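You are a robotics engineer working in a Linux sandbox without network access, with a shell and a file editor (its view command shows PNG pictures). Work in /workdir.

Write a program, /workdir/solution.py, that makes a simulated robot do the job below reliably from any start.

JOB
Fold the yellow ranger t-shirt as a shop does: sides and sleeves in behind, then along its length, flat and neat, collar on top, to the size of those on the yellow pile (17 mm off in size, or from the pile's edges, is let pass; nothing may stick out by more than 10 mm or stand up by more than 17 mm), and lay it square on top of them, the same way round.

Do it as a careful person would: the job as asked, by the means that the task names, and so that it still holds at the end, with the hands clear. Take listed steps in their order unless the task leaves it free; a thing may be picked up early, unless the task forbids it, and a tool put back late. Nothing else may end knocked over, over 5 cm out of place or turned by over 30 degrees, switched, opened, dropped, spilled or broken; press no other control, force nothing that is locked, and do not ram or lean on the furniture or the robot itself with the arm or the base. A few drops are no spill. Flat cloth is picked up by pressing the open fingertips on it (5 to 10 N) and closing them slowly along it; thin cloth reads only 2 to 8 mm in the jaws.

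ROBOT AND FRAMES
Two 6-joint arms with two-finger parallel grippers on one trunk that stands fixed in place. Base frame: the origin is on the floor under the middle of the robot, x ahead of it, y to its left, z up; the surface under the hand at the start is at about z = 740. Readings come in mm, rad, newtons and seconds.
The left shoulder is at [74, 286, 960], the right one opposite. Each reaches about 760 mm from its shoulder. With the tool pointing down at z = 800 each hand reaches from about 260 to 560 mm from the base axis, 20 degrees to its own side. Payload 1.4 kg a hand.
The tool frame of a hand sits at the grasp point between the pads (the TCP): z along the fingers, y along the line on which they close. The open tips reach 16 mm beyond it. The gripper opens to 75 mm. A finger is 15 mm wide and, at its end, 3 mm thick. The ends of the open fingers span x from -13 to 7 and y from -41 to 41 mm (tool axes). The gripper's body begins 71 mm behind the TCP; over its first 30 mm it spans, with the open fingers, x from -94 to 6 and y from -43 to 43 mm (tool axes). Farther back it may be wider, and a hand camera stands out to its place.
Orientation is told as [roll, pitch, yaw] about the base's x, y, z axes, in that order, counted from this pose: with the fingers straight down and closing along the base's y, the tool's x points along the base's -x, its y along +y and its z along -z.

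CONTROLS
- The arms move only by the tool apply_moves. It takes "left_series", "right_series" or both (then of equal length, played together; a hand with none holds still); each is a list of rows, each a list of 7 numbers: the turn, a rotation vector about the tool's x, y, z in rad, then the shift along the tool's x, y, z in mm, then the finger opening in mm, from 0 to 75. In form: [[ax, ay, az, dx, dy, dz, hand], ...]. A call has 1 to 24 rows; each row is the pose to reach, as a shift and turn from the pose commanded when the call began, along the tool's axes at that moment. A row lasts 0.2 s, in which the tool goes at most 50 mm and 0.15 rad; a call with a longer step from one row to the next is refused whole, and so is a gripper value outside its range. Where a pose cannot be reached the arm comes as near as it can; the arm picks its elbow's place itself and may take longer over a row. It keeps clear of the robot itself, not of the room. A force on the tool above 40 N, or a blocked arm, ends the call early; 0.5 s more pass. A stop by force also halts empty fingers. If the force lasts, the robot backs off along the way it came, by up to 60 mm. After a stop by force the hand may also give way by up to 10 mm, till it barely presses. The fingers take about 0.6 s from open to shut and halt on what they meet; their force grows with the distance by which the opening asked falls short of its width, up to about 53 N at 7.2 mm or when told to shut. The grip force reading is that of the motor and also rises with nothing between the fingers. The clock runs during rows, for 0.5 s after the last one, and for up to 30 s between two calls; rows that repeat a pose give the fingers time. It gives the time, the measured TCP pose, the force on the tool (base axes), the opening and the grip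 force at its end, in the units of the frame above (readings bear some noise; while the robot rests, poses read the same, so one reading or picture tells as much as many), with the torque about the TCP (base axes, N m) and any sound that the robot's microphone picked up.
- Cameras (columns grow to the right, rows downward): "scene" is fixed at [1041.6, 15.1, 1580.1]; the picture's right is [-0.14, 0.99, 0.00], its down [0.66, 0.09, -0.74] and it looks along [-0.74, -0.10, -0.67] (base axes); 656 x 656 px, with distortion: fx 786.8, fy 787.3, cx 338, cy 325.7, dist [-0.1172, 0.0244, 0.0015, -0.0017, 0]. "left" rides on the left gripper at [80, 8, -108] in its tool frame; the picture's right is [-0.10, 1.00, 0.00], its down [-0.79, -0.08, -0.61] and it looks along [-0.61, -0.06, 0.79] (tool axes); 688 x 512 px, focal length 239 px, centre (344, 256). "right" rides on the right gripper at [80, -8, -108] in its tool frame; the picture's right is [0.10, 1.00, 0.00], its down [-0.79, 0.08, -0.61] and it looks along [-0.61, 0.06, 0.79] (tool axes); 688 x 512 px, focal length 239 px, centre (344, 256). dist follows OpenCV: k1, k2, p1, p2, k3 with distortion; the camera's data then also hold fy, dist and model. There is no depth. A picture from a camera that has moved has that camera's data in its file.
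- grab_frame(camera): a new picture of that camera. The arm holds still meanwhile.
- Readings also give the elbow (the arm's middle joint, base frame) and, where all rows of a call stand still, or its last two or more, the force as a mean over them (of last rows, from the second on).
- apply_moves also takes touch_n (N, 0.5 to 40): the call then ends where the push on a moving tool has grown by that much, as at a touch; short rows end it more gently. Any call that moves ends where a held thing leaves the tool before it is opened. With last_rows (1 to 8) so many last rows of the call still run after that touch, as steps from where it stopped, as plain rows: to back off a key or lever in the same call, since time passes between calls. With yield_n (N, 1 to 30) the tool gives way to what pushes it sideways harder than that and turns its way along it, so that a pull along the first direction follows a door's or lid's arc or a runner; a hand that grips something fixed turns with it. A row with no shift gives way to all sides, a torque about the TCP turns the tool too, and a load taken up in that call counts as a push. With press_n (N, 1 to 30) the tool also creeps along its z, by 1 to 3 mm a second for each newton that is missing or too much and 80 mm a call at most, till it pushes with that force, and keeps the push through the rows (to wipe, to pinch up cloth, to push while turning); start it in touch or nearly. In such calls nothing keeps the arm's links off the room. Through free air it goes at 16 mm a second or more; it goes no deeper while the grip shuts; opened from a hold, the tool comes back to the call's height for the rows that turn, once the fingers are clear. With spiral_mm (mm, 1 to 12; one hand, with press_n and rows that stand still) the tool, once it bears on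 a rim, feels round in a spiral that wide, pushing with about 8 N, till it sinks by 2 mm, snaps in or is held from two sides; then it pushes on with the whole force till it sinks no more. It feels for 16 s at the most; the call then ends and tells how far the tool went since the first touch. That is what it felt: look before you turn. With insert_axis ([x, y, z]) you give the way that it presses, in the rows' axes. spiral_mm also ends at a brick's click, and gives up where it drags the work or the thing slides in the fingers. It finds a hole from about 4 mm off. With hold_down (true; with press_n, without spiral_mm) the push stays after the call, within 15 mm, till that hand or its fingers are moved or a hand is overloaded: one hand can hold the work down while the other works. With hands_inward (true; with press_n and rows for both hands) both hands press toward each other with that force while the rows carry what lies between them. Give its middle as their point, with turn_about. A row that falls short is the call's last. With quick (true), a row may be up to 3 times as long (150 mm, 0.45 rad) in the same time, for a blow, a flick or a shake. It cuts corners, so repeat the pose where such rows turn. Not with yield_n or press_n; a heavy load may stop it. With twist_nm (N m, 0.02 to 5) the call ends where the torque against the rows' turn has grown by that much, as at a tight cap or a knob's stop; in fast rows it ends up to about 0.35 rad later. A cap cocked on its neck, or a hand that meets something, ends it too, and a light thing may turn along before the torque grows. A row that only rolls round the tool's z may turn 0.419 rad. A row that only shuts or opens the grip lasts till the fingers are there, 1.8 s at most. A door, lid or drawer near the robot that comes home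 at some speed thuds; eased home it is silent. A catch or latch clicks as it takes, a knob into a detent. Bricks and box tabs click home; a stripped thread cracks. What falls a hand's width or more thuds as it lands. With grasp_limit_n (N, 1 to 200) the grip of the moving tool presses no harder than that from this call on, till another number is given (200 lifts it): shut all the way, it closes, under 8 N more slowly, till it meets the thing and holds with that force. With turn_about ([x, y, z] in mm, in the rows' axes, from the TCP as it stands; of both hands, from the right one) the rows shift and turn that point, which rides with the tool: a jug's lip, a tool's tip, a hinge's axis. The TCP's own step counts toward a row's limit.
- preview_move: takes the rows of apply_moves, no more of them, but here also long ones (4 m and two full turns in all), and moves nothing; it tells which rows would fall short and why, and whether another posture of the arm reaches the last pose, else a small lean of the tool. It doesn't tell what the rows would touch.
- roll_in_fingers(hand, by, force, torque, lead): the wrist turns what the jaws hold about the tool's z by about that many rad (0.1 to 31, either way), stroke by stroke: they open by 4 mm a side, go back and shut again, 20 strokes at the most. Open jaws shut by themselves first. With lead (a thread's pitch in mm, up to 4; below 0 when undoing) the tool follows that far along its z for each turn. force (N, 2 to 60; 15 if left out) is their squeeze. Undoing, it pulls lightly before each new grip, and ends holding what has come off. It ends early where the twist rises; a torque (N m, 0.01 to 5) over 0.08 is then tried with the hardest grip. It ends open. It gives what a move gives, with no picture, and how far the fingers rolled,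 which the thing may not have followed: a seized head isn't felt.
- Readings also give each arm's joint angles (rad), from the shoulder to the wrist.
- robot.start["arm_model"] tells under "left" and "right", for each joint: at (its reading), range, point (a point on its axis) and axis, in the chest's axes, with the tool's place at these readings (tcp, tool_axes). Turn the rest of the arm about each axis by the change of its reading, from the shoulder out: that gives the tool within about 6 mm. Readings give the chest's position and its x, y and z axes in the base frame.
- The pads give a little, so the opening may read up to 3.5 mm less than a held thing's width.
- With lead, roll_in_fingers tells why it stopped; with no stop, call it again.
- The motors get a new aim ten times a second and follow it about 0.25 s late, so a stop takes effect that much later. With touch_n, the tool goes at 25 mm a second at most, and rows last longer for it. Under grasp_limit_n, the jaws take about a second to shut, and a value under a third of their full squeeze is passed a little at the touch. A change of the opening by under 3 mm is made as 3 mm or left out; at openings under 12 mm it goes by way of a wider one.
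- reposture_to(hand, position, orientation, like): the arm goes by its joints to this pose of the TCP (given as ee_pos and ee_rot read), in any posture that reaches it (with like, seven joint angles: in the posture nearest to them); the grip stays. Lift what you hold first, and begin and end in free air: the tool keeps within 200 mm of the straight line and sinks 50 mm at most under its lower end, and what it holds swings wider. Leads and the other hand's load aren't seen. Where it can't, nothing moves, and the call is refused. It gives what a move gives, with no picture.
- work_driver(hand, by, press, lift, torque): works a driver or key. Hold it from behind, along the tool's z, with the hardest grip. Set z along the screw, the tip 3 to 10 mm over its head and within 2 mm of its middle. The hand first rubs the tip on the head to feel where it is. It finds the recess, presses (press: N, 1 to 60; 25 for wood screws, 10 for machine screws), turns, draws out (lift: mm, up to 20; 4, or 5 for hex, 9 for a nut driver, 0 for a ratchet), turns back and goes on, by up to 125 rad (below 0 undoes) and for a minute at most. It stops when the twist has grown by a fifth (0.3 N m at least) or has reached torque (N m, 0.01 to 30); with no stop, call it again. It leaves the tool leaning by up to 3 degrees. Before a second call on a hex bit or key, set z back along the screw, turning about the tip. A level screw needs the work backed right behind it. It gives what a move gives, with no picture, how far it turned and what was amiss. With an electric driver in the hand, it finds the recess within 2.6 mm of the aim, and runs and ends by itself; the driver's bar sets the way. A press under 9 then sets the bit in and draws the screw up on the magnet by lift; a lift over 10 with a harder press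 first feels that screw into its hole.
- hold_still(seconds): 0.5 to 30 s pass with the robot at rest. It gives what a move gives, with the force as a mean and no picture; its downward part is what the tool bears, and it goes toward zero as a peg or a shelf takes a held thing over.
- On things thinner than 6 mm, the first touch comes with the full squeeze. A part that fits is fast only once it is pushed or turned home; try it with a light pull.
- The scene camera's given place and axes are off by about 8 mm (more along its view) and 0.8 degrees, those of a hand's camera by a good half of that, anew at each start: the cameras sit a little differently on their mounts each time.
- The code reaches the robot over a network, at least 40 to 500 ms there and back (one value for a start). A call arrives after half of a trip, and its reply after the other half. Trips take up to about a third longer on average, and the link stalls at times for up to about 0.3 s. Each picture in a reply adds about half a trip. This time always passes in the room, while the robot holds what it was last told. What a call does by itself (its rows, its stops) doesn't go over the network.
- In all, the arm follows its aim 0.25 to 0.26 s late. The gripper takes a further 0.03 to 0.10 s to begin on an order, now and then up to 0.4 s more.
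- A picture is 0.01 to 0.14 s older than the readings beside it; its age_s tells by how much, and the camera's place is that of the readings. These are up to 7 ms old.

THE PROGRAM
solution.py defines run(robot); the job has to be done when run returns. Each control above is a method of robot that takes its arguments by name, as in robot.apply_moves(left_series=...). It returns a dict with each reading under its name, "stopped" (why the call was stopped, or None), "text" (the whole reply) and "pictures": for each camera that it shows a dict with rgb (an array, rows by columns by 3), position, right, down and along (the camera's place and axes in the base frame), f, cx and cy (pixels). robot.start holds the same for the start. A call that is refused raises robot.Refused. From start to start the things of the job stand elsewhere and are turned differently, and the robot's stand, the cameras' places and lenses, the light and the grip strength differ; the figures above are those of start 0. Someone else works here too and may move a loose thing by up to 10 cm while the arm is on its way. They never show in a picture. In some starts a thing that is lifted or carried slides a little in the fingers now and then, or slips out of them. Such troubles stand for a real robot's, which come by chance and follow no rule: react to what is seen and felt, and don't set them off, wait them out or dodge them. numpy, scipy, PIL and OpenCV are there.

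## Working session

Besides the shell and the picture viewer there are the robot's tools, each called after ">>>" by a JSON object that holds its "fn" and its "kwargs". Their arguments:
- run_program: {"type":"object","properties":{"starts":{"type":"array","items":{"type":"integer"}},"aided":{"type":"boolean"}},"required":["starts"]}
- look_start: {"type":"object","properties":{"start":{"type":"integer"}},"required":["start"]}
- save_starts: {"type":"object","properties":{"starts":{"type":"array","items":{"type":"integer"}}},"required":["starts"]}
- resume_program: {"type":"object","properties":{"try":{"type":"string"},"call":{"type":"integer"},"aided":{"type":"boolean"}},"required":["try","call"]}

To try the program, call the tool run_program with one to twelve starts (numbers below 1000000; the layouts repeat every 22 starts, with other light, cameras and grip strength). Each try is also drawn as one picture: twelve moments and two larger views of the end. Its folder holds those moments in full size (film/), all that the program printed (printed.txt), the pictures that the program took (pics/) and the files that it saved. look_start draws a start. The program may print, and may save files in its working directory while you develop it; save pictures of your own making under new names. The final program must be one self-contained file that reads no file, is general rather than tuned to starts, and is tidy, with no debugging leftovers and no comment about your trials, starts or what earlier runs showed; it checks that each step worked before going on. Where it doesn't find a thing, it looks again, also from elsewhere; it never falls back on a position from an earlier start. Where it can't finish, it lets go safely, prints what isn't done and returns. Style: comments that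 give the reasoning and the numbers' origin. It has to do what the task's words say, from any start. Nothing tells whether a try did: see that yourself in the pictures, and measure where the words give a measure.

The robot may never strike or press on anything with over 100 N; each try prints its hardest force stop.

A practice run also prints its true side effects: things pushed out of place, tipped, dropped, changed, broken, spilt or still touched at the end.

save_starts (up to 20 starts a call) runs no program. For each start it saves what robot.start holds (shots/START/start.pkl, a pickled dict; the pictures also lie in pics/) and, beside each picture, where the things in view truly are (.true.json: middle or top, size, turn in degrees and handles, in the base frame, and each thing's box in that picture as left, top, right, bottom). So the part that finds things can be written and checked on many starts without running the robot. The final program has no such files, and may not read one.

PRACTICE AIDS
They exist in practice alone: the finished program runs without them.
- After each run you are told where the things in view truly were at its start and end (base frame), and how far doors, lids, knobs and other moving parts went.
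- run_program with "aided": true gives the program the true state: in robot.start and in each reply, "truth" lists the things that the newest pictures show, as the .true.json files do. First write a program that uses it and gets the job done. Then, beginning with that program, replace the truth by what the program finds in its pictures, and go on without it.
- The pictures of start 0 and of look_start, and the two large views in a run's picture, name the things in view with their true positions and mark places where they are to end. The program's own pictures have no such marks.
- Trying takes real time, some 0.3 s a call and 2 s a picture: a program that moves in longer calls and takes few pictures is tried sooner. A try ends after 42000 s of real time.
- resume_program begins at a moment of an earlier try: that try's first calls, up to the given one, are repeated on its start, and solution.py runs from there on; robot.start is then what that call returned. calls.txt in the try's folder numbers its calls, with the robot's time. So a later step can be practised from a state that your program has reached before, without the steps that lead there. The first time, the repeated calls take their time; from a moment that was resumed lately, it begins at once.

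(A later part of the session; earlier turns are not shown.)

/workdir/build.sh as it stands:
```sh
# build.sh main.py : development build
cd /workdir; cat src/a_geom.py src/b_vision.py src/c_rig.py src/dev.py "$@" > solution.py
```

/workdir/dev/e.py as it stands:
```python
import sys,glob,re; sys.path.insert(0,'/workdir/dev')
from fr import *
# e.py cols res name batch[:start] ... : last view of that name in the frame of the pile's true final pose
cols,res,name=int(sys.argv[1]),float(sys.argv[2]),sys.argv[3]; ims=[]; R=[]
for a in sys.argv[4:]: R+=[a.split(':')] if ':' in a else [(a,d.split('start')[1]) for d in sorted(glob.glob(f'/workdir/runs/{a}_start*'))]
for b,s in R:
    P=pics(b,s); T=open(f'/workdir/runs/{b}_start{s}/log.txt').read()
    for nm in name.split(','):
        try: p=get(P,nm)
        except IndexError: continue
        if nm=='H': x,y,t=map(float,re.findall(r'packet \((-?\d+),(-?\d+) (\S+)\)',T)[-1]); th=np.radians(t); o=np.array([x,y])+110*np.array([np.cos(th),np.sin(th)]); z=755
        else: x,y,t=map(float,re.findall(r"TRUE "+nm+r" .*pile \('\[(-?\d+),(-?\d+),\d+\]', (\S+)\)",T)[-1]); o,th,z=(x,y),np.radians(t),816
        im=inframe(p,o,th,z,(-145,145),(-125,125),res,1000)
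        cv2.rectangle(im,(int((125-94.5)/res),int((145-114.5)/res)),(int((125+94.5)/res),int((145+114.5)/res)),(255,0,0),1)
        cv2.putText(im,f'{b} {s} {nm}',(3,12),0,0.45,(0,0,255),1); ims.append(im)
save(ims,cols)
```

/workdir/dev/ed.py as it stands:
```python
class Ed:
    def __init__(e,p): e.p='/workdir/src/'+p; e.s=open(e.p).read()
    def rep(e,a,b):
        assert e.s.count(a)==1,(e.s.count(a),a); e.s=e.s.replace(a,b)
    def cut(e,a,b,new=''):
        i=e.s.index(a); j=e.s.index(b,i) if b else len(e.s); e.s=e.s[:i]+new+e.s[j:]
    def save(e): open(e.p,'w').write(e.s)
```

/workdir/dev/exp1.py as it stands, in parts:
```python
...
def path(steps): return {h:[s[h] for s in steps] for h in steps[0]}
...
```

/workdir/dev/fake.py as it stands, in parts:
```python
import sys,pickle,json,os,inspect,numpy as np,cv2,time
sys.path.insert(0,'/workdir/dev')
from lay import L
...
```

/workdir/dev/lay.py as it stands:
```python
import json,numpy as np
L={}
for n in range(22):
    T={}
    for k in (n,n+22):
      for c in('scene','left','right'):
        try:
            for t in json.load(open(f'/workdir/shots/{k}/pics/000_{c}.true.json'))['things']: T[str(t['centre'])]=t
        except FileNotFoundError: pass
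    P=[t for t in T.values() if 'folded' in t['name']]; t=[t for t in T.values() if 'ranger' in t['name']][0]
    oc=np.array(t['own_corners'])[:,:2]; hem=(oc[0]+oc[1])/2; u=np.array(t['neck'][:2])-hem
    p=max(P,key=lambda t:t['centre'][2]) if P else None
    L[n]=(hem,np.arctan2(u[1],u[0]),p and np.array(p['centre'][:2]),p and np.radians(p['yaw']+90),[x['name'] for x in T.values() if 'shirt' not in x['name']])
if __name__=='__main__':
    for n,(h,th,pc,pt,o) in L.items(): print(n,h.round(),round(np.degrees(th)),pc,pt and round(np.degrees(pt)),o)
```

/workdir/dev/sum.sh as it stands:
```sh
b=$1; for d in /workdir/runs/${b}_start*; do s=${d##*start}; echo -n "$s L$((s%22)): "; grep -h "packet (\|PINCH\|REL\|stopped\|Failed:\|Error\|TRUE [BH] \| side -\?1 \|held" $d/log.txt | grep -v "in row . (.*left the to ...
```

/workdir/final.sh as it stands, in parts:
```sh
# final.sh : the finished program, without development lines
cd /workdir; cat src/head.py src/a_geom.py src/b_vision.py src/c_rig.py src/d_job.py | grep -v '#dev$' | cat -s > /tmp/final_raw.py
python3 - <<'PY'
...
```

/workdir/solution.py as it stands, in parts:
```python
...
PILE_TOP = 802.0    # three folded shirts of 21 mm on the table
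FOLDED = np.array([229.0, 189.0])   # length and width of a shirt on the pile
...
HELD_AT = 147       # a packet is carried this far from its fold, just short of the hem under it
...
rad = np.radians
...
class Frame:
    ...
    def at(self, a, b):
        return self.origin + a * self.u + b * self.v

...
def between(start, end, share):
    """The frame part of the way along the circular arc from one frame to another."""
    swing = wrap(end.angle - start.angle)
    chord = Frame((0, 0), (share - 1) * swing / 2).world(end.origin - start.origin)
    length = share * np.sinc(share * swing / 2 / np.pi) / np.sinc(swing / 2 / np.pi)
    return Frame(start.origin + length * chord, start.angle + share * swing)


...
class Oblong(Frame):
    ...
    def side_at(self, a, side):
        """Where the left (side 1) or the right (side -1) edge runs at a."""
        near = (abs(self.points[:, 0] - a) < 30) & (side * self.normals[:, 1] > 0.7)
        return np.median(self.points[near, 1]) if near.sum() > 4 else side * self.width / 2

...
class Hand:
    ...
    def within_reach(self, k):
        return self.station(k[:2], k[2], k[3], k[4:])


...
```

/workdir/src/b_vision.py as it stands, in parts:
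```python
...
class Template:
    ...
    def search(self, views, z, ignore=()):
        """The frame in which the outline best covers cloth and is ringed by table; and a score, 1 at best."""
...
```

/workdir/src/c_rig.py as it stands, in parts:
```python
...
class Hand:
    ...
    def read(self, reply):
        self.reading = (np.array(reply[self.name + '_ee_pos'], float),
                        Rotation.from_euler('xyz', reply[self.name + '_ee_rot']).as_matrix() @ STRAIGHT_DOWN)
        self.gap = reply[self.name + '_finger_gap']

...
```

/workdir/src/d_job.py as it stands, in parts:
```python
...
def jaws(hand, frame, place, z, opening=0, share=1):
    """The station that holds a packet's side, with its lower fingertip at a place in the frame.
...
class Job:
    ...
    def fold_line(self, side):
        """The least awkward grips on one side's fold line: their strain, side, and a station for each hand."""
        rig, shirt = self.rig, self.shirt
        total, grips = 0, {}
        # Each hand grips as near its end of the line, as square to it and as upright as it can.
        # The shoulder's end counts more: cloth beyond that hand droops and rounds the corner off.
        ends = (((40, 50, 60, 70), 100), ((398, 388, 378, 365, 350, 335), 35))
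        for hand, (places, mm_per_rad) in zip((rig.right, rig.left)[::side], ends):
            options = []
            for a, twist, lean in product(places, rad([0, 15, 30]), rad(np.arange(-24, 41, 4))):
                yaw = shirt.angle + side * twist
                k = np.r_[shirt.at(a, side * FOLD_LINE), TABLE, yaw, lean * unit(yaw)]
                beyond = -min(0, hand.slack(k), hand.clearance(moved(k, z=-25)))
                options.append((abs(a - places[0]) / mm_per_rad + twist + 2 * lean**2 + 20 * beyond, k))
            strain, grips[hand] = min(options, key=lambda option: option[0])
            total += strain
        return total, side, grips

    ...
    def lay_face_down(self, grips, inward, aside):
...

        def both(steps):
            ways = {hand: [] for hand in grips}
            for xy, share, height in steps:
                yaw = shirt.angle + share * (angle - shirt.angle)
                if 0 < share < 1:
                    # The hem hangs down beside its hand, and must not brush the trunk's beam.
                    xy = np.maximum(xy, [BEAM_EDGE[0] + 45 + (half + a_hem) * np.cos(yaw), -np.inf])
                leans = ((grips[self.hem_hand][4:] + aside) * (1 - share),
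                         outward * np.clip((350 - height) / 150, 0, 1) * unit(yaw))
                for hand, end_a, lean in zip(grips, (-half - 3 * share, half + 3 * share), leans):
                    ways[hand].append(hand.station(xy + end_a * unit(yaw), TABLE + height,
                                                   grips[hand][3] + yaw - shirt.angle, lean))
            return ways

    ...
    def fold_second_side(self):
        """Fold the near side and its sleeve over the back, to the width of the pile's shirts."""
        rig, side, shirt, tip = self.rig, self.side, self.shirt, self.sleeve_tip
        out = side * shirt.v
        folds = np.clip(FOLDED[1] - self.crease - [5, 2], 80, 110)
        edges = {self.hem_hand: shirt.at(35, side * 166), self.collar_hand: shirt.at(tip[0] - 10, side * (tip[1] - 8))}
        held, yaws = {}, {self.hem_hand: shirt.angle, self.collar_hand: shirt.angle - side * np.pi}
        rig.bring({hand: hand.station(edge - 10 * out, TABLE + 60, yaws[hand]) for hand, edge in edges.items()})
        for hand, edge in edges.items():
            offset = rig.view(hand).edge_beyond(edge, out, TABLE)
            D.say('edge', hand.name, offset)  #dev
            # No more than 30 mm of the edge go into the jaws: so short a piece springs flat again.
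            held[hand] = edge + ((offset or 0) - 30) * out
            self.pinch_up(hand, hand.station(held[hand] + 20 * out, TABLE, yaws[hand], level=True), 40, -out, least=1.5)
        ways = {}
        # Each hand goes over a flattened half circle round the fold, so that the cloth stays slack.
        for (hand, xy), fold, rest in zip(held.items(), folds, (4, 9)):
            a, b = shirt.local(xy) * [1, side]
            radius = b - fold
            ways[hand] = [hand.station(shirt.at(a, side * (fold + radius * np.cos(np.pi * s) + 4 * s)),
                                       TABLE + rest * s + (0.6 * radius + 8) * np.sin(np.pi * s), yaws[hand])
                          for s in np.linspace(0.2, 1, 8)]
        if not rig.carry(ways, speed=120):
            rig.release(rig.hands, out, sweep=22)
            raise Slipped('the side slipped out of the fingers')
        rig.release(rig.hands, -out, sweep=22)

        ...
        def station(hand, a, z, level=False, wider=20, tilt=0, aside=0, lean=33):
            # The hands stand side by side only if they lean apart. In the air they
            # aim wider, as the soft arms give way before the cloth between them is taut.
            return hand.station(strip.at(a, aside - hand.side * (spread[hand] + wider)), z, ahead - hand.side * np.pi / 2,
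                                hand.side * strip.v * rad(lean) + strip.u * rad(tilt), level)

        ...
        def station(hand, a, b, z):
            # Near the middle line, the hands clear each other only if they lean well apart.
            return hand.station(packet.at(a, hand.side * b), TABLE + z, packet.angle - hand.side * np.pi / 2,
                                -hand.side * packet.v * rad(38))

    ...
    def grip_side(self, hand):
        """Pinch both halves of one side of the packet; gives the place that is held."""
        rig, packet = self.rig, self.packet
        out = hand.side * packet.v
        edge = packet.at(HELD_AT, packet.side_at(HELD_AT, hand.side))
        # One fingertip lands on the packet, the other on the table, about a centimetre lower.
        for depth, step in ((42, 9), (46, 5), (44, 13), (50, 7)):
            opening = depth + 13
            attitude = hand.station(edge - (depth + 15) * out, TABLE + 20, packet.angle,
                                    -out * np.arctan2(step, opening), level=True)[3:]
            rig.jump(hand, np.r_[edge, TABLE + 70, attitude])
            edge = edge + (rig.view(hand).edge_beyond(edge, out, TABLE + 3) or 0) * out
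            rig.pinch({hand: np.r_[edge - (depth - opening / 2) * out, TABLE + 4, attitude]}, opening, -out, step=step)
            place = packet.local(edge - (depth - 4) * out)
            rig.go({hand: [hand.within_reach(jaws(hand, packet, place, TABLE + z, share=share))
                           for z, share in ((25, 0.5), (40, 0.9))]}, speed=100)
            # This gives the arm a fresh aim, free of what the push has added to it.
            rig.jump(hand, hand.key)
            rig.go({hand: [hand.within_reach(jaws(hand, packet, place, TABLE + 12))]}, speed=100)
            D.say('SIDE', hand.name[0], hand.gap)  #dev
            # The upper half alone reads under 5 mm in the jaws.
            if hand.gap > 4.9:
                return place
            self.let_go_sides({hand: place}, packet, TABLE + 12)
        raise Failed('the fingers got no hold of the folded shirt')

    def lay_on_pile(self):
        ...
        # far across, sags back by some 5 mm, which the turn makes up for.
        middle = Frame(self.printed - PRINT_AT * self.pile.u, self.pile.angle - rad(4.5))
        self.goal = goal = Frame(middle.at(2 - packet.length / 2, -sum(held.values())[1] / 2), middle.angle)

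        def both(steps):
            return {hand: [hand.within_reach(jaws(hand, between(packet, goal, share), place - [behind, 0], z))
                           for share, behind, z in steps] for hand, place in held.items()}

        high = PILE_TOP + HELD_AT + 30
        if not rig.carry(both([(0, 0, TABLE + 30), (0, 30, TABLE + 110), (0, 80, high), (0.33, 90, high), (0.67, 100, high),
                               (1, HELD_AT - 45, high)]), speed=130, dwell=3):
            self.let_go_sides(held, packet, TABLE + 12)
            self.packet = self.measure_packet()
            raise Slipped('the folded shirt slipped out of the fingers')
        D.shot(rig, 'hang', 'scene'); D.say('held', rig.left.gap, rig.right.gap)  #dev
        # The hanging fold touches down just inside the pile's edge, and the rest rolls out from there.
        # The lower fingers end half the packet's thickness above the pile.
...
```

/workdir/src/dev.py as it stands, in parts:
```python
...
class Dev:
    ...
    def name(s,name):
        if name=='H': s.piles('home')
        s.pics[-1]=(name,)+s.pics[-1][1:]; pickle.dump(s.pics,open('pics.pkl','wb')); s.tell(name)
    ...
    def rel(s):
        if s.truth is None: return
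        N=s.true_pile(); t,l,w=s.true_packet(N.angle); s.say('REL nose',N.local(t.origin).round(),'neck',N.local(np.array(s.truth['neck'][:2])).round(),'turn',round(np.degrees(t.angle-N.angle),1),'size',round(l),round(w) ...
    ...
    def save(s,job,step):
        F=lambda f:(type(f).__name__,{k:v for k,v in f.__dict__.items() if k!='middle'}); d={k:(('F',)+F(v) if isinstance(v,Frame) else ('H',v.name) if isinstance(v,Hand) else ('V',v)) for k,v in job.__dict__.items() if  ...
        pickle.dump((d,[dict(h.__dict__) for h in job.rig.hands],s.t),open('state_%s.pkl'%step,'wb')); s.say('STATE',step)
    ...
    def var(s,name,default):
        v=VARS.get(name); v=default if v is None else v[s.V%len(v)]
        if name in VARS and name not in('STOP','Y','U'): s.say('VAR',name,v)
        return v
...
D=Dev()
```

```bash
cd /workdir; cp src/d_job.py src/d_job_057.py; cat > /tmp/p.py <<'EOF'
import sys; sys.path.insert(0,'/workdir/dev')
from ed import Ed
e=Ed('d_job.py')
e.rep("""        folds = np.clip(FOLDED[1] - self.crease - [5, 2], 80, 110)
""","""        # The pinch may have dented the crease near the hem, so a low reading counts for less there.
        folds = np.clip(FOLDED[1] - self.crease - [5, 2], [86, 80], [103, 110])
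""")
e.rep("""        ends = (((40, 50, 60, 70), 100), ((398, 388, 378, 365, 350, 335), 35))
""","""        ends = (((40, 50, 60, 70, 80, 90), 100), ((398, 388, 378, 365, 350, 335), 35))
""")
e.rep("product(places, rad([0, 15, 30]), rad(np.arange(-24, 41, 4)))","product(places, rad(D.var('T', [0, 15])), rad(np.arange(-24, 41, 4)))")
e.cut("        edge = packet.at(HELD_AT, packet.side_at(HELD_AT, hand.side))","            opening = depth + 13",
"""        # One fingertip lands on the packet, the other on the table, about a centimetre lower.
        # The hem's free corner can slide away under the upper half; nearer the fold it cannot.
        for a, depth, step in ((HELD_AT, 42, 9), (130, 46, 6), (120, 46, 9), (108, 48, 5)):
            edge = packet.at(a, packet.side_at(a, hand.side))
""")
e.rep("""            # The upper half alone reads under 5 mm in the jaws.
""","""            if hand.name[0] in D.var('G', '') and a == HELD_AT: hand.gap = 0  #dev
            # The upper half alone reads under 5 mm in the jaws.
""")
e.cut("        def both(steps):\n            return {hand: [hand.within_reach(jaws(hand, between(packet, goal","        high = PILE_TOP",
"""        def station(hand, share, behind, z):
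            # A hand that holds nearer to the fold stands lower by as much while the packet hangs.
            short = (HELD_AT - held[hand][0]) * min(behind / 60, 1)
            return hand.within_reach(jaws(hand, between(packet, goal, share), held[hand] + [short - behind, 0], z - short))

        def both(steps):
            return {hand: [station(hand, *step) for step in steps] for hand in held}

""")
e.save()
EOF
python3 /tmp/p.py; sed -i "s/if name in VARS and name not in('STOP','Y','U')/if name in VARS and name not in('STOP','Y','U','T')/" src/dev.py
bash build.sh src/d_job.py; cat >> solution.py <<'EOF'
VARS={'T':[[0,15],[0]],'G':['','','l','r']}
EOF
timeout 550 python3 dev/fake.py 16 38 64 86; grep -h " side " /tmp/dry_start16/log.txt /tmp/dry_start38/log.txt
```

```text
The shirt lies folded on the pile.
-- 16 t 240 []
The shirt lies folded on the pile.
-- 38 t 240 ['26. r -0.07 s [332. 202. 782.] [10. 24.  4.]']
The shirt lies folded on the pile.
-- 64 t 262 []
The shirt lies folded on the pile.
-- 86 t 262 []
 19.5 w   3 side 1 [(array([ 70., 100.]), array([25., 18.,  9.])), (array([398., 100.]), array([10., 20.,  4.]))]
 19.5 w   2 side 1 [(array([ 90., 100.]), array([10., 24.,  4.])), (array([398., 100.]), array([10., 20.,  4.]))]
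```

```bash
cd /workdir; timeout 570 python3 dev/fake.py 6928 6950 7009 7114 7093 7213
```

```text
The shirt lies folded on the pile.
-- 6928 t 262 []
The shirt lies folded on the pile.
-- 6950 t 262 []
The shirt lies folded on the pile.
-- 7009 t 257 []
The shirt lies folded on the pile.
-- 7114 t 258 ['224  r -0.09 4 [ 201. -288. 1038.] [ 80.  32. -12.]', '243  r -0.09 4 [ 201. -288. 1038.] [ 80.  32. -12.]']
The shirt lies folded on the pile.
-- 7093 t 260 []
The shirt lies folded on the pile.
-- 7213 t 261 ['38. r -0.11 s [ 716. -167.  782.] [-5. 40. -3.]']
```

>>> {"fn": "run_program", "kwargs": {"starts": [6880,6968,7056,6902,6990,6928,6950,7038,7009,7114,7093,7213], "aided": true}}

```text
start 6880: the program ran to its end; ended at 254 s after 178 calls; force stops 0; side effects: none; picture: runs/058_start6880/film.png
truly, at the start (base frame, mm): yellow ranger t-shirt middle [479.0, 128.0, 742.0], its own corners (two of the hem, then the upper outer ends) [[221.0, 250.0, 742.0], [282.0, -78.0, 742.0], [637.0, -99.0, 743.0], [546.0, 397.0, 743.0]], the middle of its top edge [679.0, 165.0, 742.0], 100% lying open; folded yellow t-shirt middle [401.0, -419.0, 792.0], turned -96.0 degrees; folded yellow t-shirt middle [410.0, -426.0, 771.0], turned -95.0 degrees; folded yellow t-shirt middle [405.0, -422.0, 750.0], turned -98.0 degrees
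truly, at the end (base frame, mm): yellow ranger t-shirt middle [393.0, -421.0, 813.0], its own corners (two of the hem, then the upper outer ends) [[484.0, -396.0, 808.0], [461.0, -462.0, 811.0], [446.0, -412.0, 807.0], [430.0, -452.0, 814.0]], the middle of its top edge [511.0, -417.0, 804.0], 30% lying open; folded yellow t-shirt middle [420.0, -429.0, 750.0], turned -98.0 degrees
The shirt lies folded on the pile.

start 6968: the program ran to its end; ended at 272 s after 178 calls; force stops 0; side effects: none; picture: runs/058_start6968/film.png
truly, at the start (base frame, mm): yellow ranger t-shirt middle [479.0, 128.0, 742.0], its own corners (two of the hem, then the upper outer ends) [[221.0, 250.0, 742.0], [282.0, -78.0, 742.0], [637.0, -99.0, 743.0], [546.0, 397.0, 743.0]], the middle of its top edge [679.0, 165.0, 742.0], 100% lying open; folded yellow t-shirt middle [401.0, -419.0, 792.0], turned -96.0 degrees; folded yellow t-shirt middle [410.0, -426.0, 771.0], turned -95.0 degrees; folded yellow t-shirt middle [405.0, -422.0, 750.0], turned -98.0 degrees
truly, at the end (base frame, mm): yellow ranger t-shirt middle [384.0, -421.0, 814.0], its own corners (two of the hem, then the upper outer ends) [[470.0, -386.0, 808.0], [445.0, -480.0, 816.0], [436.0, -418.0, 809.0], [410.0, -485.0, 821.0]], the middle of its top edge [504.0, -423.0, 804.0], 30% lying open; folded yellow t-shirt middle [402.0, -419.0, 792.0], turned -98.0 degrees; folded yellow t-shirt middle [411.0, -427.0, 771.0], turned -97.0 degrees; folded yellow t-shirt middle [405.0, -425.0, 750.0], turned -98.0 degrees
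The shirt lies folded on the pile.

start 7056: the program ran to its end; ended at 275 s after 178 calls; force stops 0; side effects: none; picture: runs/058_start7056/film.png
truly, at the start (base frame, mm): yellow ranger t-shirt middle [479.0, 128.0, 742.0], its own corners (two of the hem, then the upper outer ends) [[221.0, 250.0, 742.0], [282.0, -78.0, 742.0], [637.0, -99.0, 743.0], [546.0, 397.0, 743.0]], the middle of its top edge [678.0, 165.0, 742.0], 100% lying open; folded yellow t-shirt middle [401.0, -419.0, 792.0], turned -96.0 degrees; folded yellow t-shirt middle [411.0, -425.0, 771.0], turned -95.0 degrees; folded yellow t-shirt middle [405.0, -421.0, 750.0], turned -98.0 degrees
truly, at the end (base frame, mm): yellow ranger t-shirt middle [383.0, -423.0, 812.0], its own corners (two of the hem, then the upper outer ends) [[470.0, -389.0, 804.0], [438.0, -491.0, 812.0], [429.0, -407.0, 807.0], [420.0, -476.0, 815.0]], the middle of its top edge [506.0, -431.0, 804.0], 31% lying open; folded yellow t-shirt middle [409.0, -424.0, 792.0], turned -97.0 degrees; folded yellow t-shirt middle [419.0, -428.0, 771.0], turned -95.0 degrees; folded yellow t-shirt middle [412.0, -427.0, 750.0], turned -97.0 degrees
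The shirt lies folded on the pile.

start 6902: the program ran to its end; ended at 316 s after 235 calls; force stops 0; side effects: none; picture: runs/058_start6902/film.png
truly, at the start (base frame, mm): yellow ranger t-shirt middle [479.0, 128.0, 742.0], its own corners (two of the hem, then the upper outer ends) [[221.0, 250.0, 742.0], [282.0, -78.0, 742.0], [637.0, -99.0, 743.0], [546.0, 397.0, 743.0]], the middle of its top edge [678.0, 165.0, 742.0], 100% lying open; folded yellow t-shirt middle [401.0, -419.0, 792.0], turned -96.0 degrees; folded yellow t-shirt middle [411.0, -425.0, 771.0], turned -95.0 degrees; folded yellow t-shirt middle [405.0, -421.0, 750.0], turned -98.0 degrees
truly, at the end (base frame, mm): yellow ranger t-shirt middle [381.0, -425.0, 813.0], its own corners (two of the hem, then the upper outer ends) [[484.0, -334.0, 813.0], [447.0, -466.0, 811.0], [433.0, -403.0, 809.0], [392.0, -466.0, 816.0]], the middle of its top edge [502.0, -439.0, 804.0], 31% lying open; folded yellow t-shirt middle [397.0, -422.0, 792.0], turned -97.0 degrees; folded yellow t-shirt middle [408.0, -429.0, 771.0], turned -96.0 degrees; folded yellow t-shirt middle [402.0, -428.0, 750.0], turned -98.0 degrees
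The shirt lies folded on the pile.

start 6990: the program ran to its end; ended at 275 s after 186 calls; force stops 0; side effects: none; picture: runs/058_start6990/film.png
truly, at the start (base frame, mm): yellow ranger t-shirt middle [479.0, 128.0, 742.0], its own corners (two of the hem, then the upper outer ends) [[221.0, 250.0, 742.0], [282.0, -78.0, 742.0], [637.0, -99.0, 743.0], [546.0, 397.0, 743.0]], the middle of its top edge [679.0, 165.0, 742.0], 100% lying open; folded yellow t-shirt middle [401.0, -419.0, 792.0], turned -96.0 degrees; folded yellow t-shirt middle [410.0, -426.0, 771.0], turned -95.0 degrees; folded yellow t-shirt middle [405.0, -422.0, 750.0], turned -98.0 degrees
truly, at the end (base frame, mm): yellow ranger t-shirt middle [379.0, -415.0, 813.0], its own corners (two of the hem, then the upper outer ends) [[467.0, -388.0, 804.0], [441.0, -455.0, 812.0], [416.0, -390.0, 815.0], [415.0, -473.0, 816.0]], the middle of its top edge [499.0, -426.0, 804.0], 30% lying open
The shirt lies folded on the pile.

start 6928: the program ran to its end; ended at 300 s after 190 calls; force stops 0; side effects: none; picture: runs/058_start6928/film.png
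truly, at the start (base frame, mm): yellow ranger t-shirt middle [492.0, -115.0, 742.0], its own corners (two of the hem, then the upper outer ends) [[210.0, -67.0, 742.0], [356.0, -366.0, 742.0], [705.0, -292.0, 743.0], [485.0, 162.0, 743.0]], the middle of its top edge [674.0, -27.0, 742.0], 100% lying open; folded yellow t-shirt middle [494.0, -552.0, 792.0], turned -103.0 degrees; folded yellow t-shirt middle [503.0, -563.0, 771.0], turned -102.0 degrees; folded yellow t-shirt middle [498.0, -554.0, 750.0], turned -105.0 degrees
truly, at the end (base frame, mm): yellow ranger t-shirt middle [478.0, -540.0, 814.0], its own corners (two of the hem, then the upper outer ends) [[559.0, -529.0, 811.0], [524.0, -614.0, 814.0], [538.0, -525.0, 810.0], [508.0, -603.0, 820.0]], the middle of its top edge [590.0, -580.0, 804.0], 29% lying open; folded yellow t-shirt middle [485.0, -552.0, 792.0], turned -105.0 degrees; folded yellow t-shirt middle [496.0, -557.0, 771.0], turned -105.0 degrees; folded yellow t-shirt middle [490.0, -552.0, 750.0], turned -105.0 degrees
The shirt lies folded on the pile.

start 6950: the program ran to its end; ended at 299 s after 190 calls; force stops 0; side effects: none; picture: runs/058_start6950/film.png
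truly, at the start (base frame, mm): yellow ranger t-shirt middle [492.0, -115.0, 742.0], its own corners (two of the hem, then the upper outer ends) [[210.0, -67.0, 742.0], [356.0, -366.0, 742.0], [705.0, -292.0, 743.0], [485.0, 162.0, 743.0]], the middle of its top edge [674.0, -27.0, 742.0], 100% lying open; folded yellow t-shirt middle [494.0, -552.0, 792.0], turned -103.0 degrees; folded yellow t-shirt middle [503.0, -563.0, 771.0], turned -102.0 degrees; folded yellow t-shirt middle [498.0, -554.0, 750.0], turned -105.0 degrees
truly, at the end (base frame, mm): yellow ranger t-shirt middle [478.0, -550.0, 813.0], its own corners (two of the hem, then the upper outer ends) [[563.0, -540.0, 808.0], [530.0, -627.0, 813.0], [522.0, -523.0, 810.0], [499.0, -624.0, 818.0]], the middle of its top edge [588.0, -585.0, 804.0], 29% lying open; folded yellow t-shirt middle [485.0, -548.0, 792.0], turned -105.0 degrees; folded yellow t-shirt middle [495.0, -554.0, 771.0], turned -105.0 degrees; folded yellow t-shirt middle [489.0, -552.0, 750.0], turned -105.0 degrees
The shirt lies folded on the pile.

start 7038: the program ran to its end; ended at 326 s after 190 calls; force stops 0; side effects: none; picture: runs/058_start7038/film.png
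truly, at the start (base frame, mm): yellow ranger t-shirt middle [492.0, -115.0, 742.0], its own corners (two of the hem, then the upper outer ends) [[210.0, -67.0, 742.0], [356.0, -366.0, 742.0], [705.0, -292.0, 743.0], [485.0, 162.0, 743.0]], the middle of its top edge [674.0, -27.0, 742.0], 100% lying open; folded yellow t-shirt middle [494.0, -552.0, 792.0], turned -103.0 degrees; folded yellow t-shirt middle [503.0, -563.0, 771.0], turned -102.0 degrees; folded yellow t-shirt middle [498.0, -554.0, 750.0], turned -105.0 degrees
truly, at the end (base frame, mm): yellow ranger t-shirt middle [483.0, -553.0, 813.0], its own corners (two of the hem, then the upper outer ends) [[561.0, -541.0, 810.0], [542.0, -608.0, 811.0], [524.0, -535.0, 808.0], [530.0, -606.0, 817.0]], the middle of its top edge [590.0, -598.0, 804.0], 30% lying open; folded yellow t-shirt middle [492.0, -551.0, 792.0], turned -105.0 degrees; folded yellow t-shirt middle [501.0, -557.0, 771.0], turned -105.0 degrees; folded yellow t-shirt middle [495.0, -554.0, 750.0], turned -105.0 degrees
The shirt lies folded on the pile.

start 7009: the program ran to its end; ended at 271 s after 190 calls; force stops 0; side effects: none; picture: runs/058_start7009/film.png
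truly, at the start (base frame, mm): yellow ranger t-shirt middle [496.0, 13.0, 742.0], its own corners (two of the hem, then the upper outer ends) [[237.0, 132.0, 742.0], [301.0, -195.0, 742.0], [657.0, -213.0, 743.0], [560.0, 283.0, 743.0]], the middle of its top edge [695.0, 52.0, 742.0], 100% lying open; folded yellow t-shirt middle [450.0, -385.0, 792.0], turned -91.0 degrees; folded yellow t-shirt middle [461.0, -387.0, 771.0], turned -90.0 degrees; folded yellow t-shirt middle [454.0, -383.0, 750.0], turned -93.0 degrees
truly, at the end (base frame, mm): yellow ranger t-shirt middle [436.0, -382.0, 814.0], its own corners (two of the hem, then the upper outer ends) [[514.0, -340.0, 806.0], [498.0, -415.0, 811.0], [450.0, -358.0, 813.0], [484.0, -424.0, 817.0]], the middle of its top edge [550.0, -386.0, 804.0], 28% lying open; folded yellow t-shirt middle [446.0, -390.0, 792.0], turned -88.0 degrees; folded yellow t-shirt middle [459.0, -387.0, 771.0], turned -88.0 degrees; folded yellow t-shirt middle [450.0, -386.0, 750.0], turned -91.0 degrees
The shirt lies folded on the pile.

start 7114: the program ran to its end; ended at 272 s after 190 calls; force stops 0; side effects: none; picture: runs/058_start7114/film.png
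truly, at the start (base frame, mm): yellow ranger t-shirt middle [492.0, 52.0, 742.0], its own corners (two of the hem, then the upper outer ends) [[241.0, 187.0, 742.0], [284.0, -143.0, 742.0], [639.0, -183.0, 743.0], [573.0, 317.0, 743.0]], the middle of its top edge [693.0, 78.0, 742.0], 100% lying open; folded yellow t-shirt middle [352.0, -470.0, 792.0], turned -85.0 degrees; folded yellow t-shirt middle [364.0, -466.0, 771.0], turned -84.0 degrees; folded yellow t-shirt middle [358.0, -464.0, 750.0], turned -86.0 degrees
truly, at the end (base frame, mm): yellow ranger t-shirt middle [344.0, -475.0, 813.0], its own corners (two of the hem, then the upper outer ends) [[419.0, -423.0, 809.0], [413.0, -508.0, 812.0], [382.0, -440.0, 807.0], [410.0, -507.0, 818.0]], the middle of its top edge [455.0, -467.0, 804.0], 29% lying open
The shirt lies folded on the pile.

start 7093: the program ran to its end; ended at 293 s after 197 calls; force stops 0; side effects: none; picture: runs/058_start7093/film.png
truly, at the start (base frame, mm): yellow ranger t-shirt middle [489.0, -21.0, 742.0], its own corners (two of the hem, then the upper outer ends) [[314.0, 205.0, 742.0], [220.0, -115.0, 742.0], [527.0, -295.0, 743.0], [671.0, 188.0, 743.0]], the middle of its top edge [683.0, -79.0, 742.0], 100% lying open; folded yellow t-shirt middle [500.0, -496.0, 792.0], turned -112.0 degrees
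truly, at the end (base frame, mm): yellow ranger t-shirt middle [485.0, -484.0, 816.0], its own corners (two of the hem, then the upper outer ends) [[566.0, -497.0, 814.0], [540.0, -544.0, 808.0], [547.0, -463.0, 831.0], [492.0, -466.0, 813.0]], the middle of its top edge [589.0, -539.0, 804.0], 28% lying open; folded yellow t-shirt middle [487.0, -497.0, 792.0], turned -116.0 degrees; folded yellow t-shirt middle [494.0, -496.0, 771.0], turned -116.0 degrees; folded yellow t-shirt middle [490.0, -491.0, 750.0], turned -114.0 degrees
The shirt lies folded on the pile.

start 7213: the program ran to its end; ended at 277 s after 191 calls; force stops 0; side effects: none; picture: runs/058_start7213/film.png
truly, at the start (base frame, mm): yellow ranger t-shirt middle [541.0, -52.0, 742.0], its own corners (two of the hem, then the upper outer ends) [[324.0, 134.0, 742.0], [296.0, -198.0, 742.0], [634.0, -313.0, 743.0], [676.0, 190.0, 743.0]], the middle of its top edge [743.0, -69.0, 742.0], 100% lying open; folded yellow t-shirt middle [500.0, -491.0, 792.0], turned -122.0 degrees; folded yellow t-shirt middle [505.0, -494.0, 771.0], turned -121.0 degrees; folded yellow t-shirt middle [503.0, -487.0, 750.0], turned -123.0 degrees
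truly, at the end (base frame, mm): yellow ranger t-shirt middle [485.0, -472.0, 815.0], its own corners (two of the hem, then the upper outer ends) [[551.0, -497.0, 810.0], [537.0, -533.0, 809.0], [554.0, -465.0, 818.0], [501.0, -467.0, 812.0]], the middle of its top edge [584.0, -531.0, 804.0], 29% lying open; folded yellow t-shirt middle [497.0, -478.0, 792.0], turned -121.0 degrees; folded yellow t-shirt middle [503.0, -478.0, 771.0], turned -120.0 degrees; folded yellow t-shirt middle [500.0, -466.0, 750.0], turned -115.0 degrees
The shirt lies folded on the pile.
```

```bash
cd /workdir; bash dev/sum.sh 058; python3 dev/e.py 4 0.75 pat 058; for d in runs/058_start*; do echo "${d##*/} $(grep -h "SIDE" $d/log.txt | awk '{printf "%s%s ", $(NF-1), $NF}') $(grep -h "after S" $d/log.txt | sed 's/.*first//' | tr '\n' ' ') $(grep -h "TRUE pat" $d/log.txt | cut -c13-30)"; done
```

```text
6880 L16: s1;r2.7;l4.2;held 2.7 4.2;r3.0;l3.0;B767;l2.7;r3.4;pk -100];pk -102];H777;r6.5;l6.8;held 6.8 6.5; REL nose [-12 -1] neck [203 19] turn 1.7 size 201 197 top 837.0;
6902 L16: s1;r3.6;l4.2;held 3.4 4.0;r4.6;l4.4;held 4.4 4.2;r4.2;l4.4;held 4.0 4.4;r2.7;l2.9;B767;l4.0;r4.0;pk -105];pk -106];H776;r6.1;l8.4;held 8.2 6.1; REL nose [-0 -8] neck [218 -4] turn 0.6 size 208 194 top 836.0;
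6928 L20: s1;r4.7;l3.9;held 4.3 3.5;r2.7;l2.7;B775;l3.1;r3.5;pk -87];pk -96];H775;r6.2;l6.6;l8.2;held 8.2 6.2; REL nose [2 19] neck [213 -1] turn -2.7 size 203 176 top 841.0;
6950 L20: s1;r4.3;l4.7;held 3.9 4.7;r2.0;l2.7;B767;l3.1;r3.5;pk -91];pk -94];H769;r6.6;r7.4;l6.2;held 5.9 7.0; REL nose [7 2] neck [215 -8] turn -2.6 size 206 179 top 840.0;
6968 L16: s1;r3.6;l4.2;held 3.4 3.9;r2.2;l2.8;B778;l4.2;r3.6;pk -88];pk -97];H775;r6.2;l6.7;held 6.4 5.3; REL nose [-4 -5] neck [213 11] turn 0.5 size 211 183 top 837.0;
6990 L16: s1;r0.0;r4.3;l4.1;held 3.8 4.1;r3.5;l3.5;B766;l3.0;r4.1;pk -93];pk -94];H774;r6.5;l6.5;held 6.5 6.5; REL nose [-4 5] neck [217 5] turn -2.2 size 212 183 top 835.0;
7009 L13: s1;r3.9;l4.3;held 3.9 4.3;r2.7;l2.3;B770;l2.3;r4.3;pk -93];pk -96];H781;r6.2;l7.0;l7.8;held 7.8 6.2; REL nose [11 14] neck [214 2] turn -4.3 size 194 182 top 842.0;
7038 L20: s1;r3.2;l3.2;held 2.9 3.2;r2.6;l2.9;B773;l2.2;r2.9;pk -91];pk -99];H776;r5.1;r6.7;l6.4;held 6.4 6.4; REL nose [8 -6] neck [216 -22] turn -0.7 size 203 184 top 842.0;
7056 L16: s1;r3.5;l4.2;held 3.5 4.0;r2.9;l2.9;B771;l3.5;r4.0;pk -96];pk -99];H780;r7.0;l6.8;held 6.6 6.8; REL nose [-13 -6] neck [208 5] turn -0.6 size 213 193 top 837.0;
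7093 L9: s-1;l3.6;r4.0;held 3.6 4.0;l2.2;r2.8;B762;l3.6;r4.0;pk -92];pk -96];H774;r6.4;l7.4;l8.2;held 7.6 6.4; REL nose [10 14] neck [219 8] turn -0.2 size 197 181 top 840.0;
7114 L8: s1;r3.8;l4.5;held 3.8 3.1;r2.4;l2.8;B778;l3.1;r3.8;pk -92];pk -97];H773;r6.3;r6.3;l8.4;held 8.4 6.3; REL nose [1 -8] neck [210 1] turn 3.2 size 199 189 top 843.0;
7213 L19: s-1;l4.2;r3.9;held 3.8 3.8;l3.1;r2.9;B770;l3.2;r4.5;pk -90];pk -93];H774;r7.2;r6.4;l6.4;held 6.2 6.2; REL nose [-3 -2] neck [212 -1] turn -1.2 size 211 180 top 842.0;
058_start6880 r6.5 l6.8   [87. 79.] tip [332. 256.] OUT 11  TRUE pat top 834.0
058_start6902 r6.1 l8.2   [93. 83.] tip [331. 253.] OUT 33  [84. 83.] tip [335. 256.] OUT 31  [97. 92.] tip [337. 254.] OUT 13  TRUE pat top 832.0
058_start6928 r6.2 l6.6 l8.2   [81. 87.] tip [335. 254.] OUT 9  TRUE pat top 834.0
058_start6950 r6.2 r7.0 l5.9   [77. 81.] tip [336. 254.] OUT 9  TRUE pat top 833.0
058_start6968 r5.3 l6.4   [84. 77.] tip [330. 240.] OUT 24  TRUE pat top 835.0
058_start6990 r6.5 l6.5   [96. 86.] tip [334. 255.] OUT 9  TRUE pat top 830.0
058_start7009 r6.2 l7.0 l7.8   [89. 84.] tip [332. 254.] OUT 11  TRUE pat top 837.0
058_start7038 r5.1 r6.4 l6.4   [80. 84.] tip [335. 254.] OUT 9  TRUE pat top 832.0
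058_start7056 r6.8 l6.6   [84. 81.] tip [334. 254.] OUT 17  TRUE pat top 833.0
058_start7093 r6.4 l7.2 l7.8   [94. 87.] tip [332. 255.] OUT 10  TRUE pat top 838.0
058_start7114 r6.3 r6.3 l8.4   [88. 87.] tip [332. 254.] OUT 10  TRUE pat top 839.0
058_start7213 r6.9 r6.2 l6.2   [102.  84.] tip [331. 253.] OUT 12  TRUE pat top 840.0
```

View /workdir/dev/m.png

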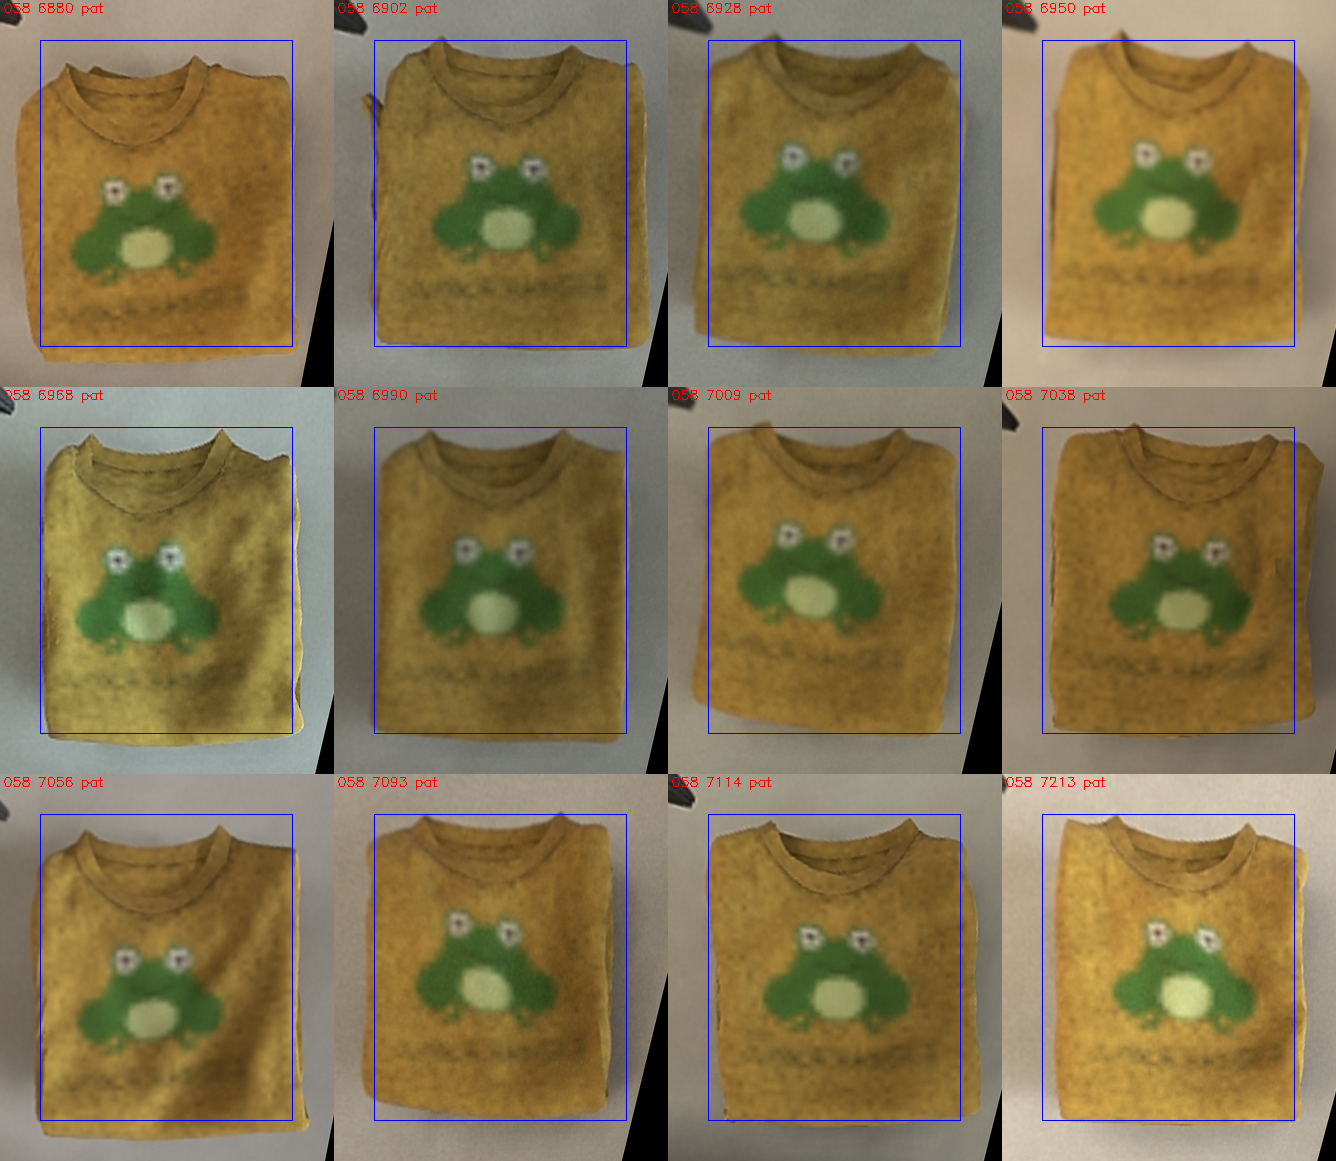

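```bash
cd /workdir; cat > /tmp/c4.py <<'EOF'
import glob,re,numpy as np
from numpy import array
R=[]
for d in sorted(glob.glob('/workdir/runs/04[56]_start*')+glob.glob('/workdir/runs/05[78]_start*')):
    try: T=open(d+'/log.txt').read()
    except: continue
    if 'FORCED' in T: continue
    r=re.findall(r'REL nose \[ *(\S+) +(\S+) *\] neck \[ *(\S+) +(\S+) *\] turn (\S+) size (\d+) (\d+) top (\S+)',T)
    if len(r)<2: continue
    r=list(map(float,r[-1])); pk=re.findall(r' packet \(.*\) (\d+) x (\d+)',T)[-1]
    k=T.rindex('pile (',0,T.index('SIDE')); m=re.search(r'pile \((\S+),(\S+) (\S+)\) (\d+) x (\d+) \[ *(\S+) +(\S+) *\]',T[k:]); x,y,t,l,w,pa,pb=map(float,m.groups()); t=np.radians(t); u=array([np.cos(t),np.sin(t)]); v=array([-u[1],u[0]])
    pr=array([x,y])+pa*u+pb*v
    m=re.search(r"TRUE hang .*pile \('\[(-?\d+),(-?\d+),\d+\]', (\S+)\)",T); X,Y,H=map(float,m.groups()); U=array([np.cos(np.radians(H)),np.sin(np.radians(H))]); V=array([-U[1],U[0]])
    e=pr+27.5*u-[X,Y]; side=int(re.search(r' side (-?1) ',T)[1]); n=len(re.findall('SIDE',T))
    R.append((int(d[-13:-10]),int(d[-4:]),int(d[-4:])%22,side,n,*r,*map(float,pk),e@U,e@V,np.degrees(t)-H,X,Y,H))
R=np.array(R); np.set_printoptions(linewidth=220,suppress=True,threshold=99999)
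print('b start L side n | nose a b neck a b turn len wid top | pk l w | pile err a b t | X Y H'); print(R.round().astype(int))
m=R[:,4]==2; print(R[m].mean(0).round(1)); print(R[m].std(0).round(1))
np.save('/tmp/rel.npy',R)
EOF
python3 /tmp/c4.py
```

```text
b start L side n | nose a b neck a b turn len wid top | pk l w | pile err a b t | X Y H
[[  45 5678    2    1    2    6   -6  220  -15   -1  203  190  840  203  203   -4   -1    0  379 -329    1]
 [  45 5679    3   -1    2    5    3  209    3    0  203  176  832  205  190   -1   -3    0  429 -266   18]
 [  45 5682    6   -1    2   -1    9  204    3    0  199  186  832  211  199    0    3    1  403 -302    3]
 [  45 5687   11    1    2   -4   -5  207    1   -1  203  182  834  213  191   -1    1    2  382 -305  -10]
 [  45 5702    4    1    2   -1    3  208   -5   -3  201  182  834  209  194    0    5    1  329 -251   -1]
 [  45 5707    9   -1    2   -3    4  213   -1   -2  206  189  832  216  189    2    4    1  508 -261    3]
 [  45 5708   10   -1    2    0    0  212    2    2  208  180  835  212  184    3    4    1  394 -326    8]
 [  45 5714   16    1    2    2    4  216   19   -1  206  193  832  212  203   -2    1    0  398 -316    4]
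 [  45 5728    8    1    2   -7   -8  206    5    3  212  180  831  221  193   -2    0    1  350 -346    6]
 [  45 5737   17   -1    2   -1    4  211    1    2  203  190  835  208  191    1    1    1  380 -319   14]
 [  45 5738   18    1    2   -1    1  164   -4    1  203  177  864  212  197   -2    0    1  343 -355    5]
 [  46 5742    0    1    2   -8   -4  210   13    5  215  177  835  220  185    5    3    2  394 -311    3]
 [  46 5765    1    1    2  -10   -6  194    2    2  215  180  838  228  185    1    3    1  353 -347   -2]
 [  46 5788    2    1    2   -8   -3  211    8    0  212  189  832  224  201   -2   -3    1  380 -327    1]
 [  46 5813    5   -1    2   -4    5  211    7    1  212  185  831  216  195    1    0    0  339 -348   -1]
 [  46 5837    7    1    4    3   -8  156  -18    3  193  175  843  202  186   -1    2    1  420 -318    5]
 [  46 5864   12   -1    2   -3    4  215   -7    0  209  201  832  218  201   -4    0    1  442 -285    4]
 [  46 5887   13    1    2   -7    8  192  -16   -6  213  174  841  227  192    2    4    1  443 -301    8]
 [  46 5910   14    1    2   -6   -2  208   -1    0  213  177  836  219  193   -3    0    0  400 -286    6]
 [  46 5933   15    1    2   -6    1  203   14    1  205  182  833  217  188    2    1    2  352 -351    4]
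 [  46 5959   19   -1    2   -1    4  211   -4    0  203  184  849  206  191    0   -1    1  493 -262    9]
 [  46 5982   20    1    2    4    0  219  -19   -2  212  188  831  218  188   -5   -2    1  480 -275   13]
 [  46 6005   21   -1    2    0    7  218  -10   -3  214  184  830  214  196    5    0    1  362 -335   -9]
 [  57 6603    3   -1    2   -3    9  214    3   -2  208  192  833  216  198   -4   -2    0  428 -264   19]
 [  57 6628    6   -1    3    1   13  213   -8   -4  208  192  832  220  202   -1    0    0  406 -299    2]
 [  57 6654   10   -1    2   -3   -2  214   -3   -1  207  190  834  222  201    3    5    1  395 -329   11]
 [  57 6683   17   -1    2   -7   10  215   14   -2  210  190  833  219  197    0    1    1  382 -319   14]
 [  57 6778    2    1    2    0   -1  215  -13    0  211  187  829  224  202   -1   -2    0  379 -328    1]
 [  57 6814   16    1    2   -1   -4  189    5   -1  203  178  837  225  204   -4    0    1  397 -316    3]
 [  57 6820    0    1    2   -5    1  216   -7   -1  213  183  830  221  194   -2    1    0  377 -354   11]
 [  58 6880   16    1    2  -12   -2  203   20    2  202  197  834  211  203   -3    2    2  394 -340   11]
 [  58 6902   16    1    2   -2   -9  218   -3    1  209  194  832  215  209   -2    1    0  396 -316    4]
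 [  58 6928   20    1    3    0   20  218   -1   -4  213  170  834  224  192   -2   -1    0  476 -282   12]
 [  58 6950   20    1    3    6    1  218   -9   -2  211  178  833  218  196   -1   -2    1  478 -277   12]
 [  58 6968   16    1    2   -5   -6  212   11    1  212  184  835  220  199   -4    1    0  398 -318    3]
 [  58 6990   16    1    2   -5    5  216    5   -2  214  182  830  222  193   -2    1    1  398 -317    3]
 [  58 7009   13    1    3    7   15  214    1   -5  199  182  837  215  195    3    3    1  444 -302    8]
 [  58 7038   20    1    3    6   -7  218  -21    0  209  183  832  217  201   -2   -1    1  478 -279   12]
 [  58 7056   16    1    2  -14   -6  208    6    1  209  199  833  218  206   -2    3    1  395 -337   11]
 [  58 7093    9   -1    3   10   14  221    6   -1  200  182  838  216  193    2    3    1  490 -257    3]
 [  58 7114    8    1    3   -1   -8  211    1    3  199  190  839  217  200   -1   -1    1  352 -349    6]
 [  58 7213   19   -1    3   -3   -2  212   -1   -1  212  180  840  213  192   -1   -3    1  512 -244    8]]
[  49.5 6138.1   10.7    0.3    2.    -3.4    0.5  208.5    1.    -0.2  208.1  185.5  834.8  216.4  195.6   -0.7    0.9    0.7  396.1 -313.4    5.4]
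[  5.7 504.4   6.5   1.    0.    4.4   5.2  10.7   9.5   2.    4.6   6.7   6.4   6.2   6.4   2.6   2.    0.5  40.8  29.4   6.5]
```

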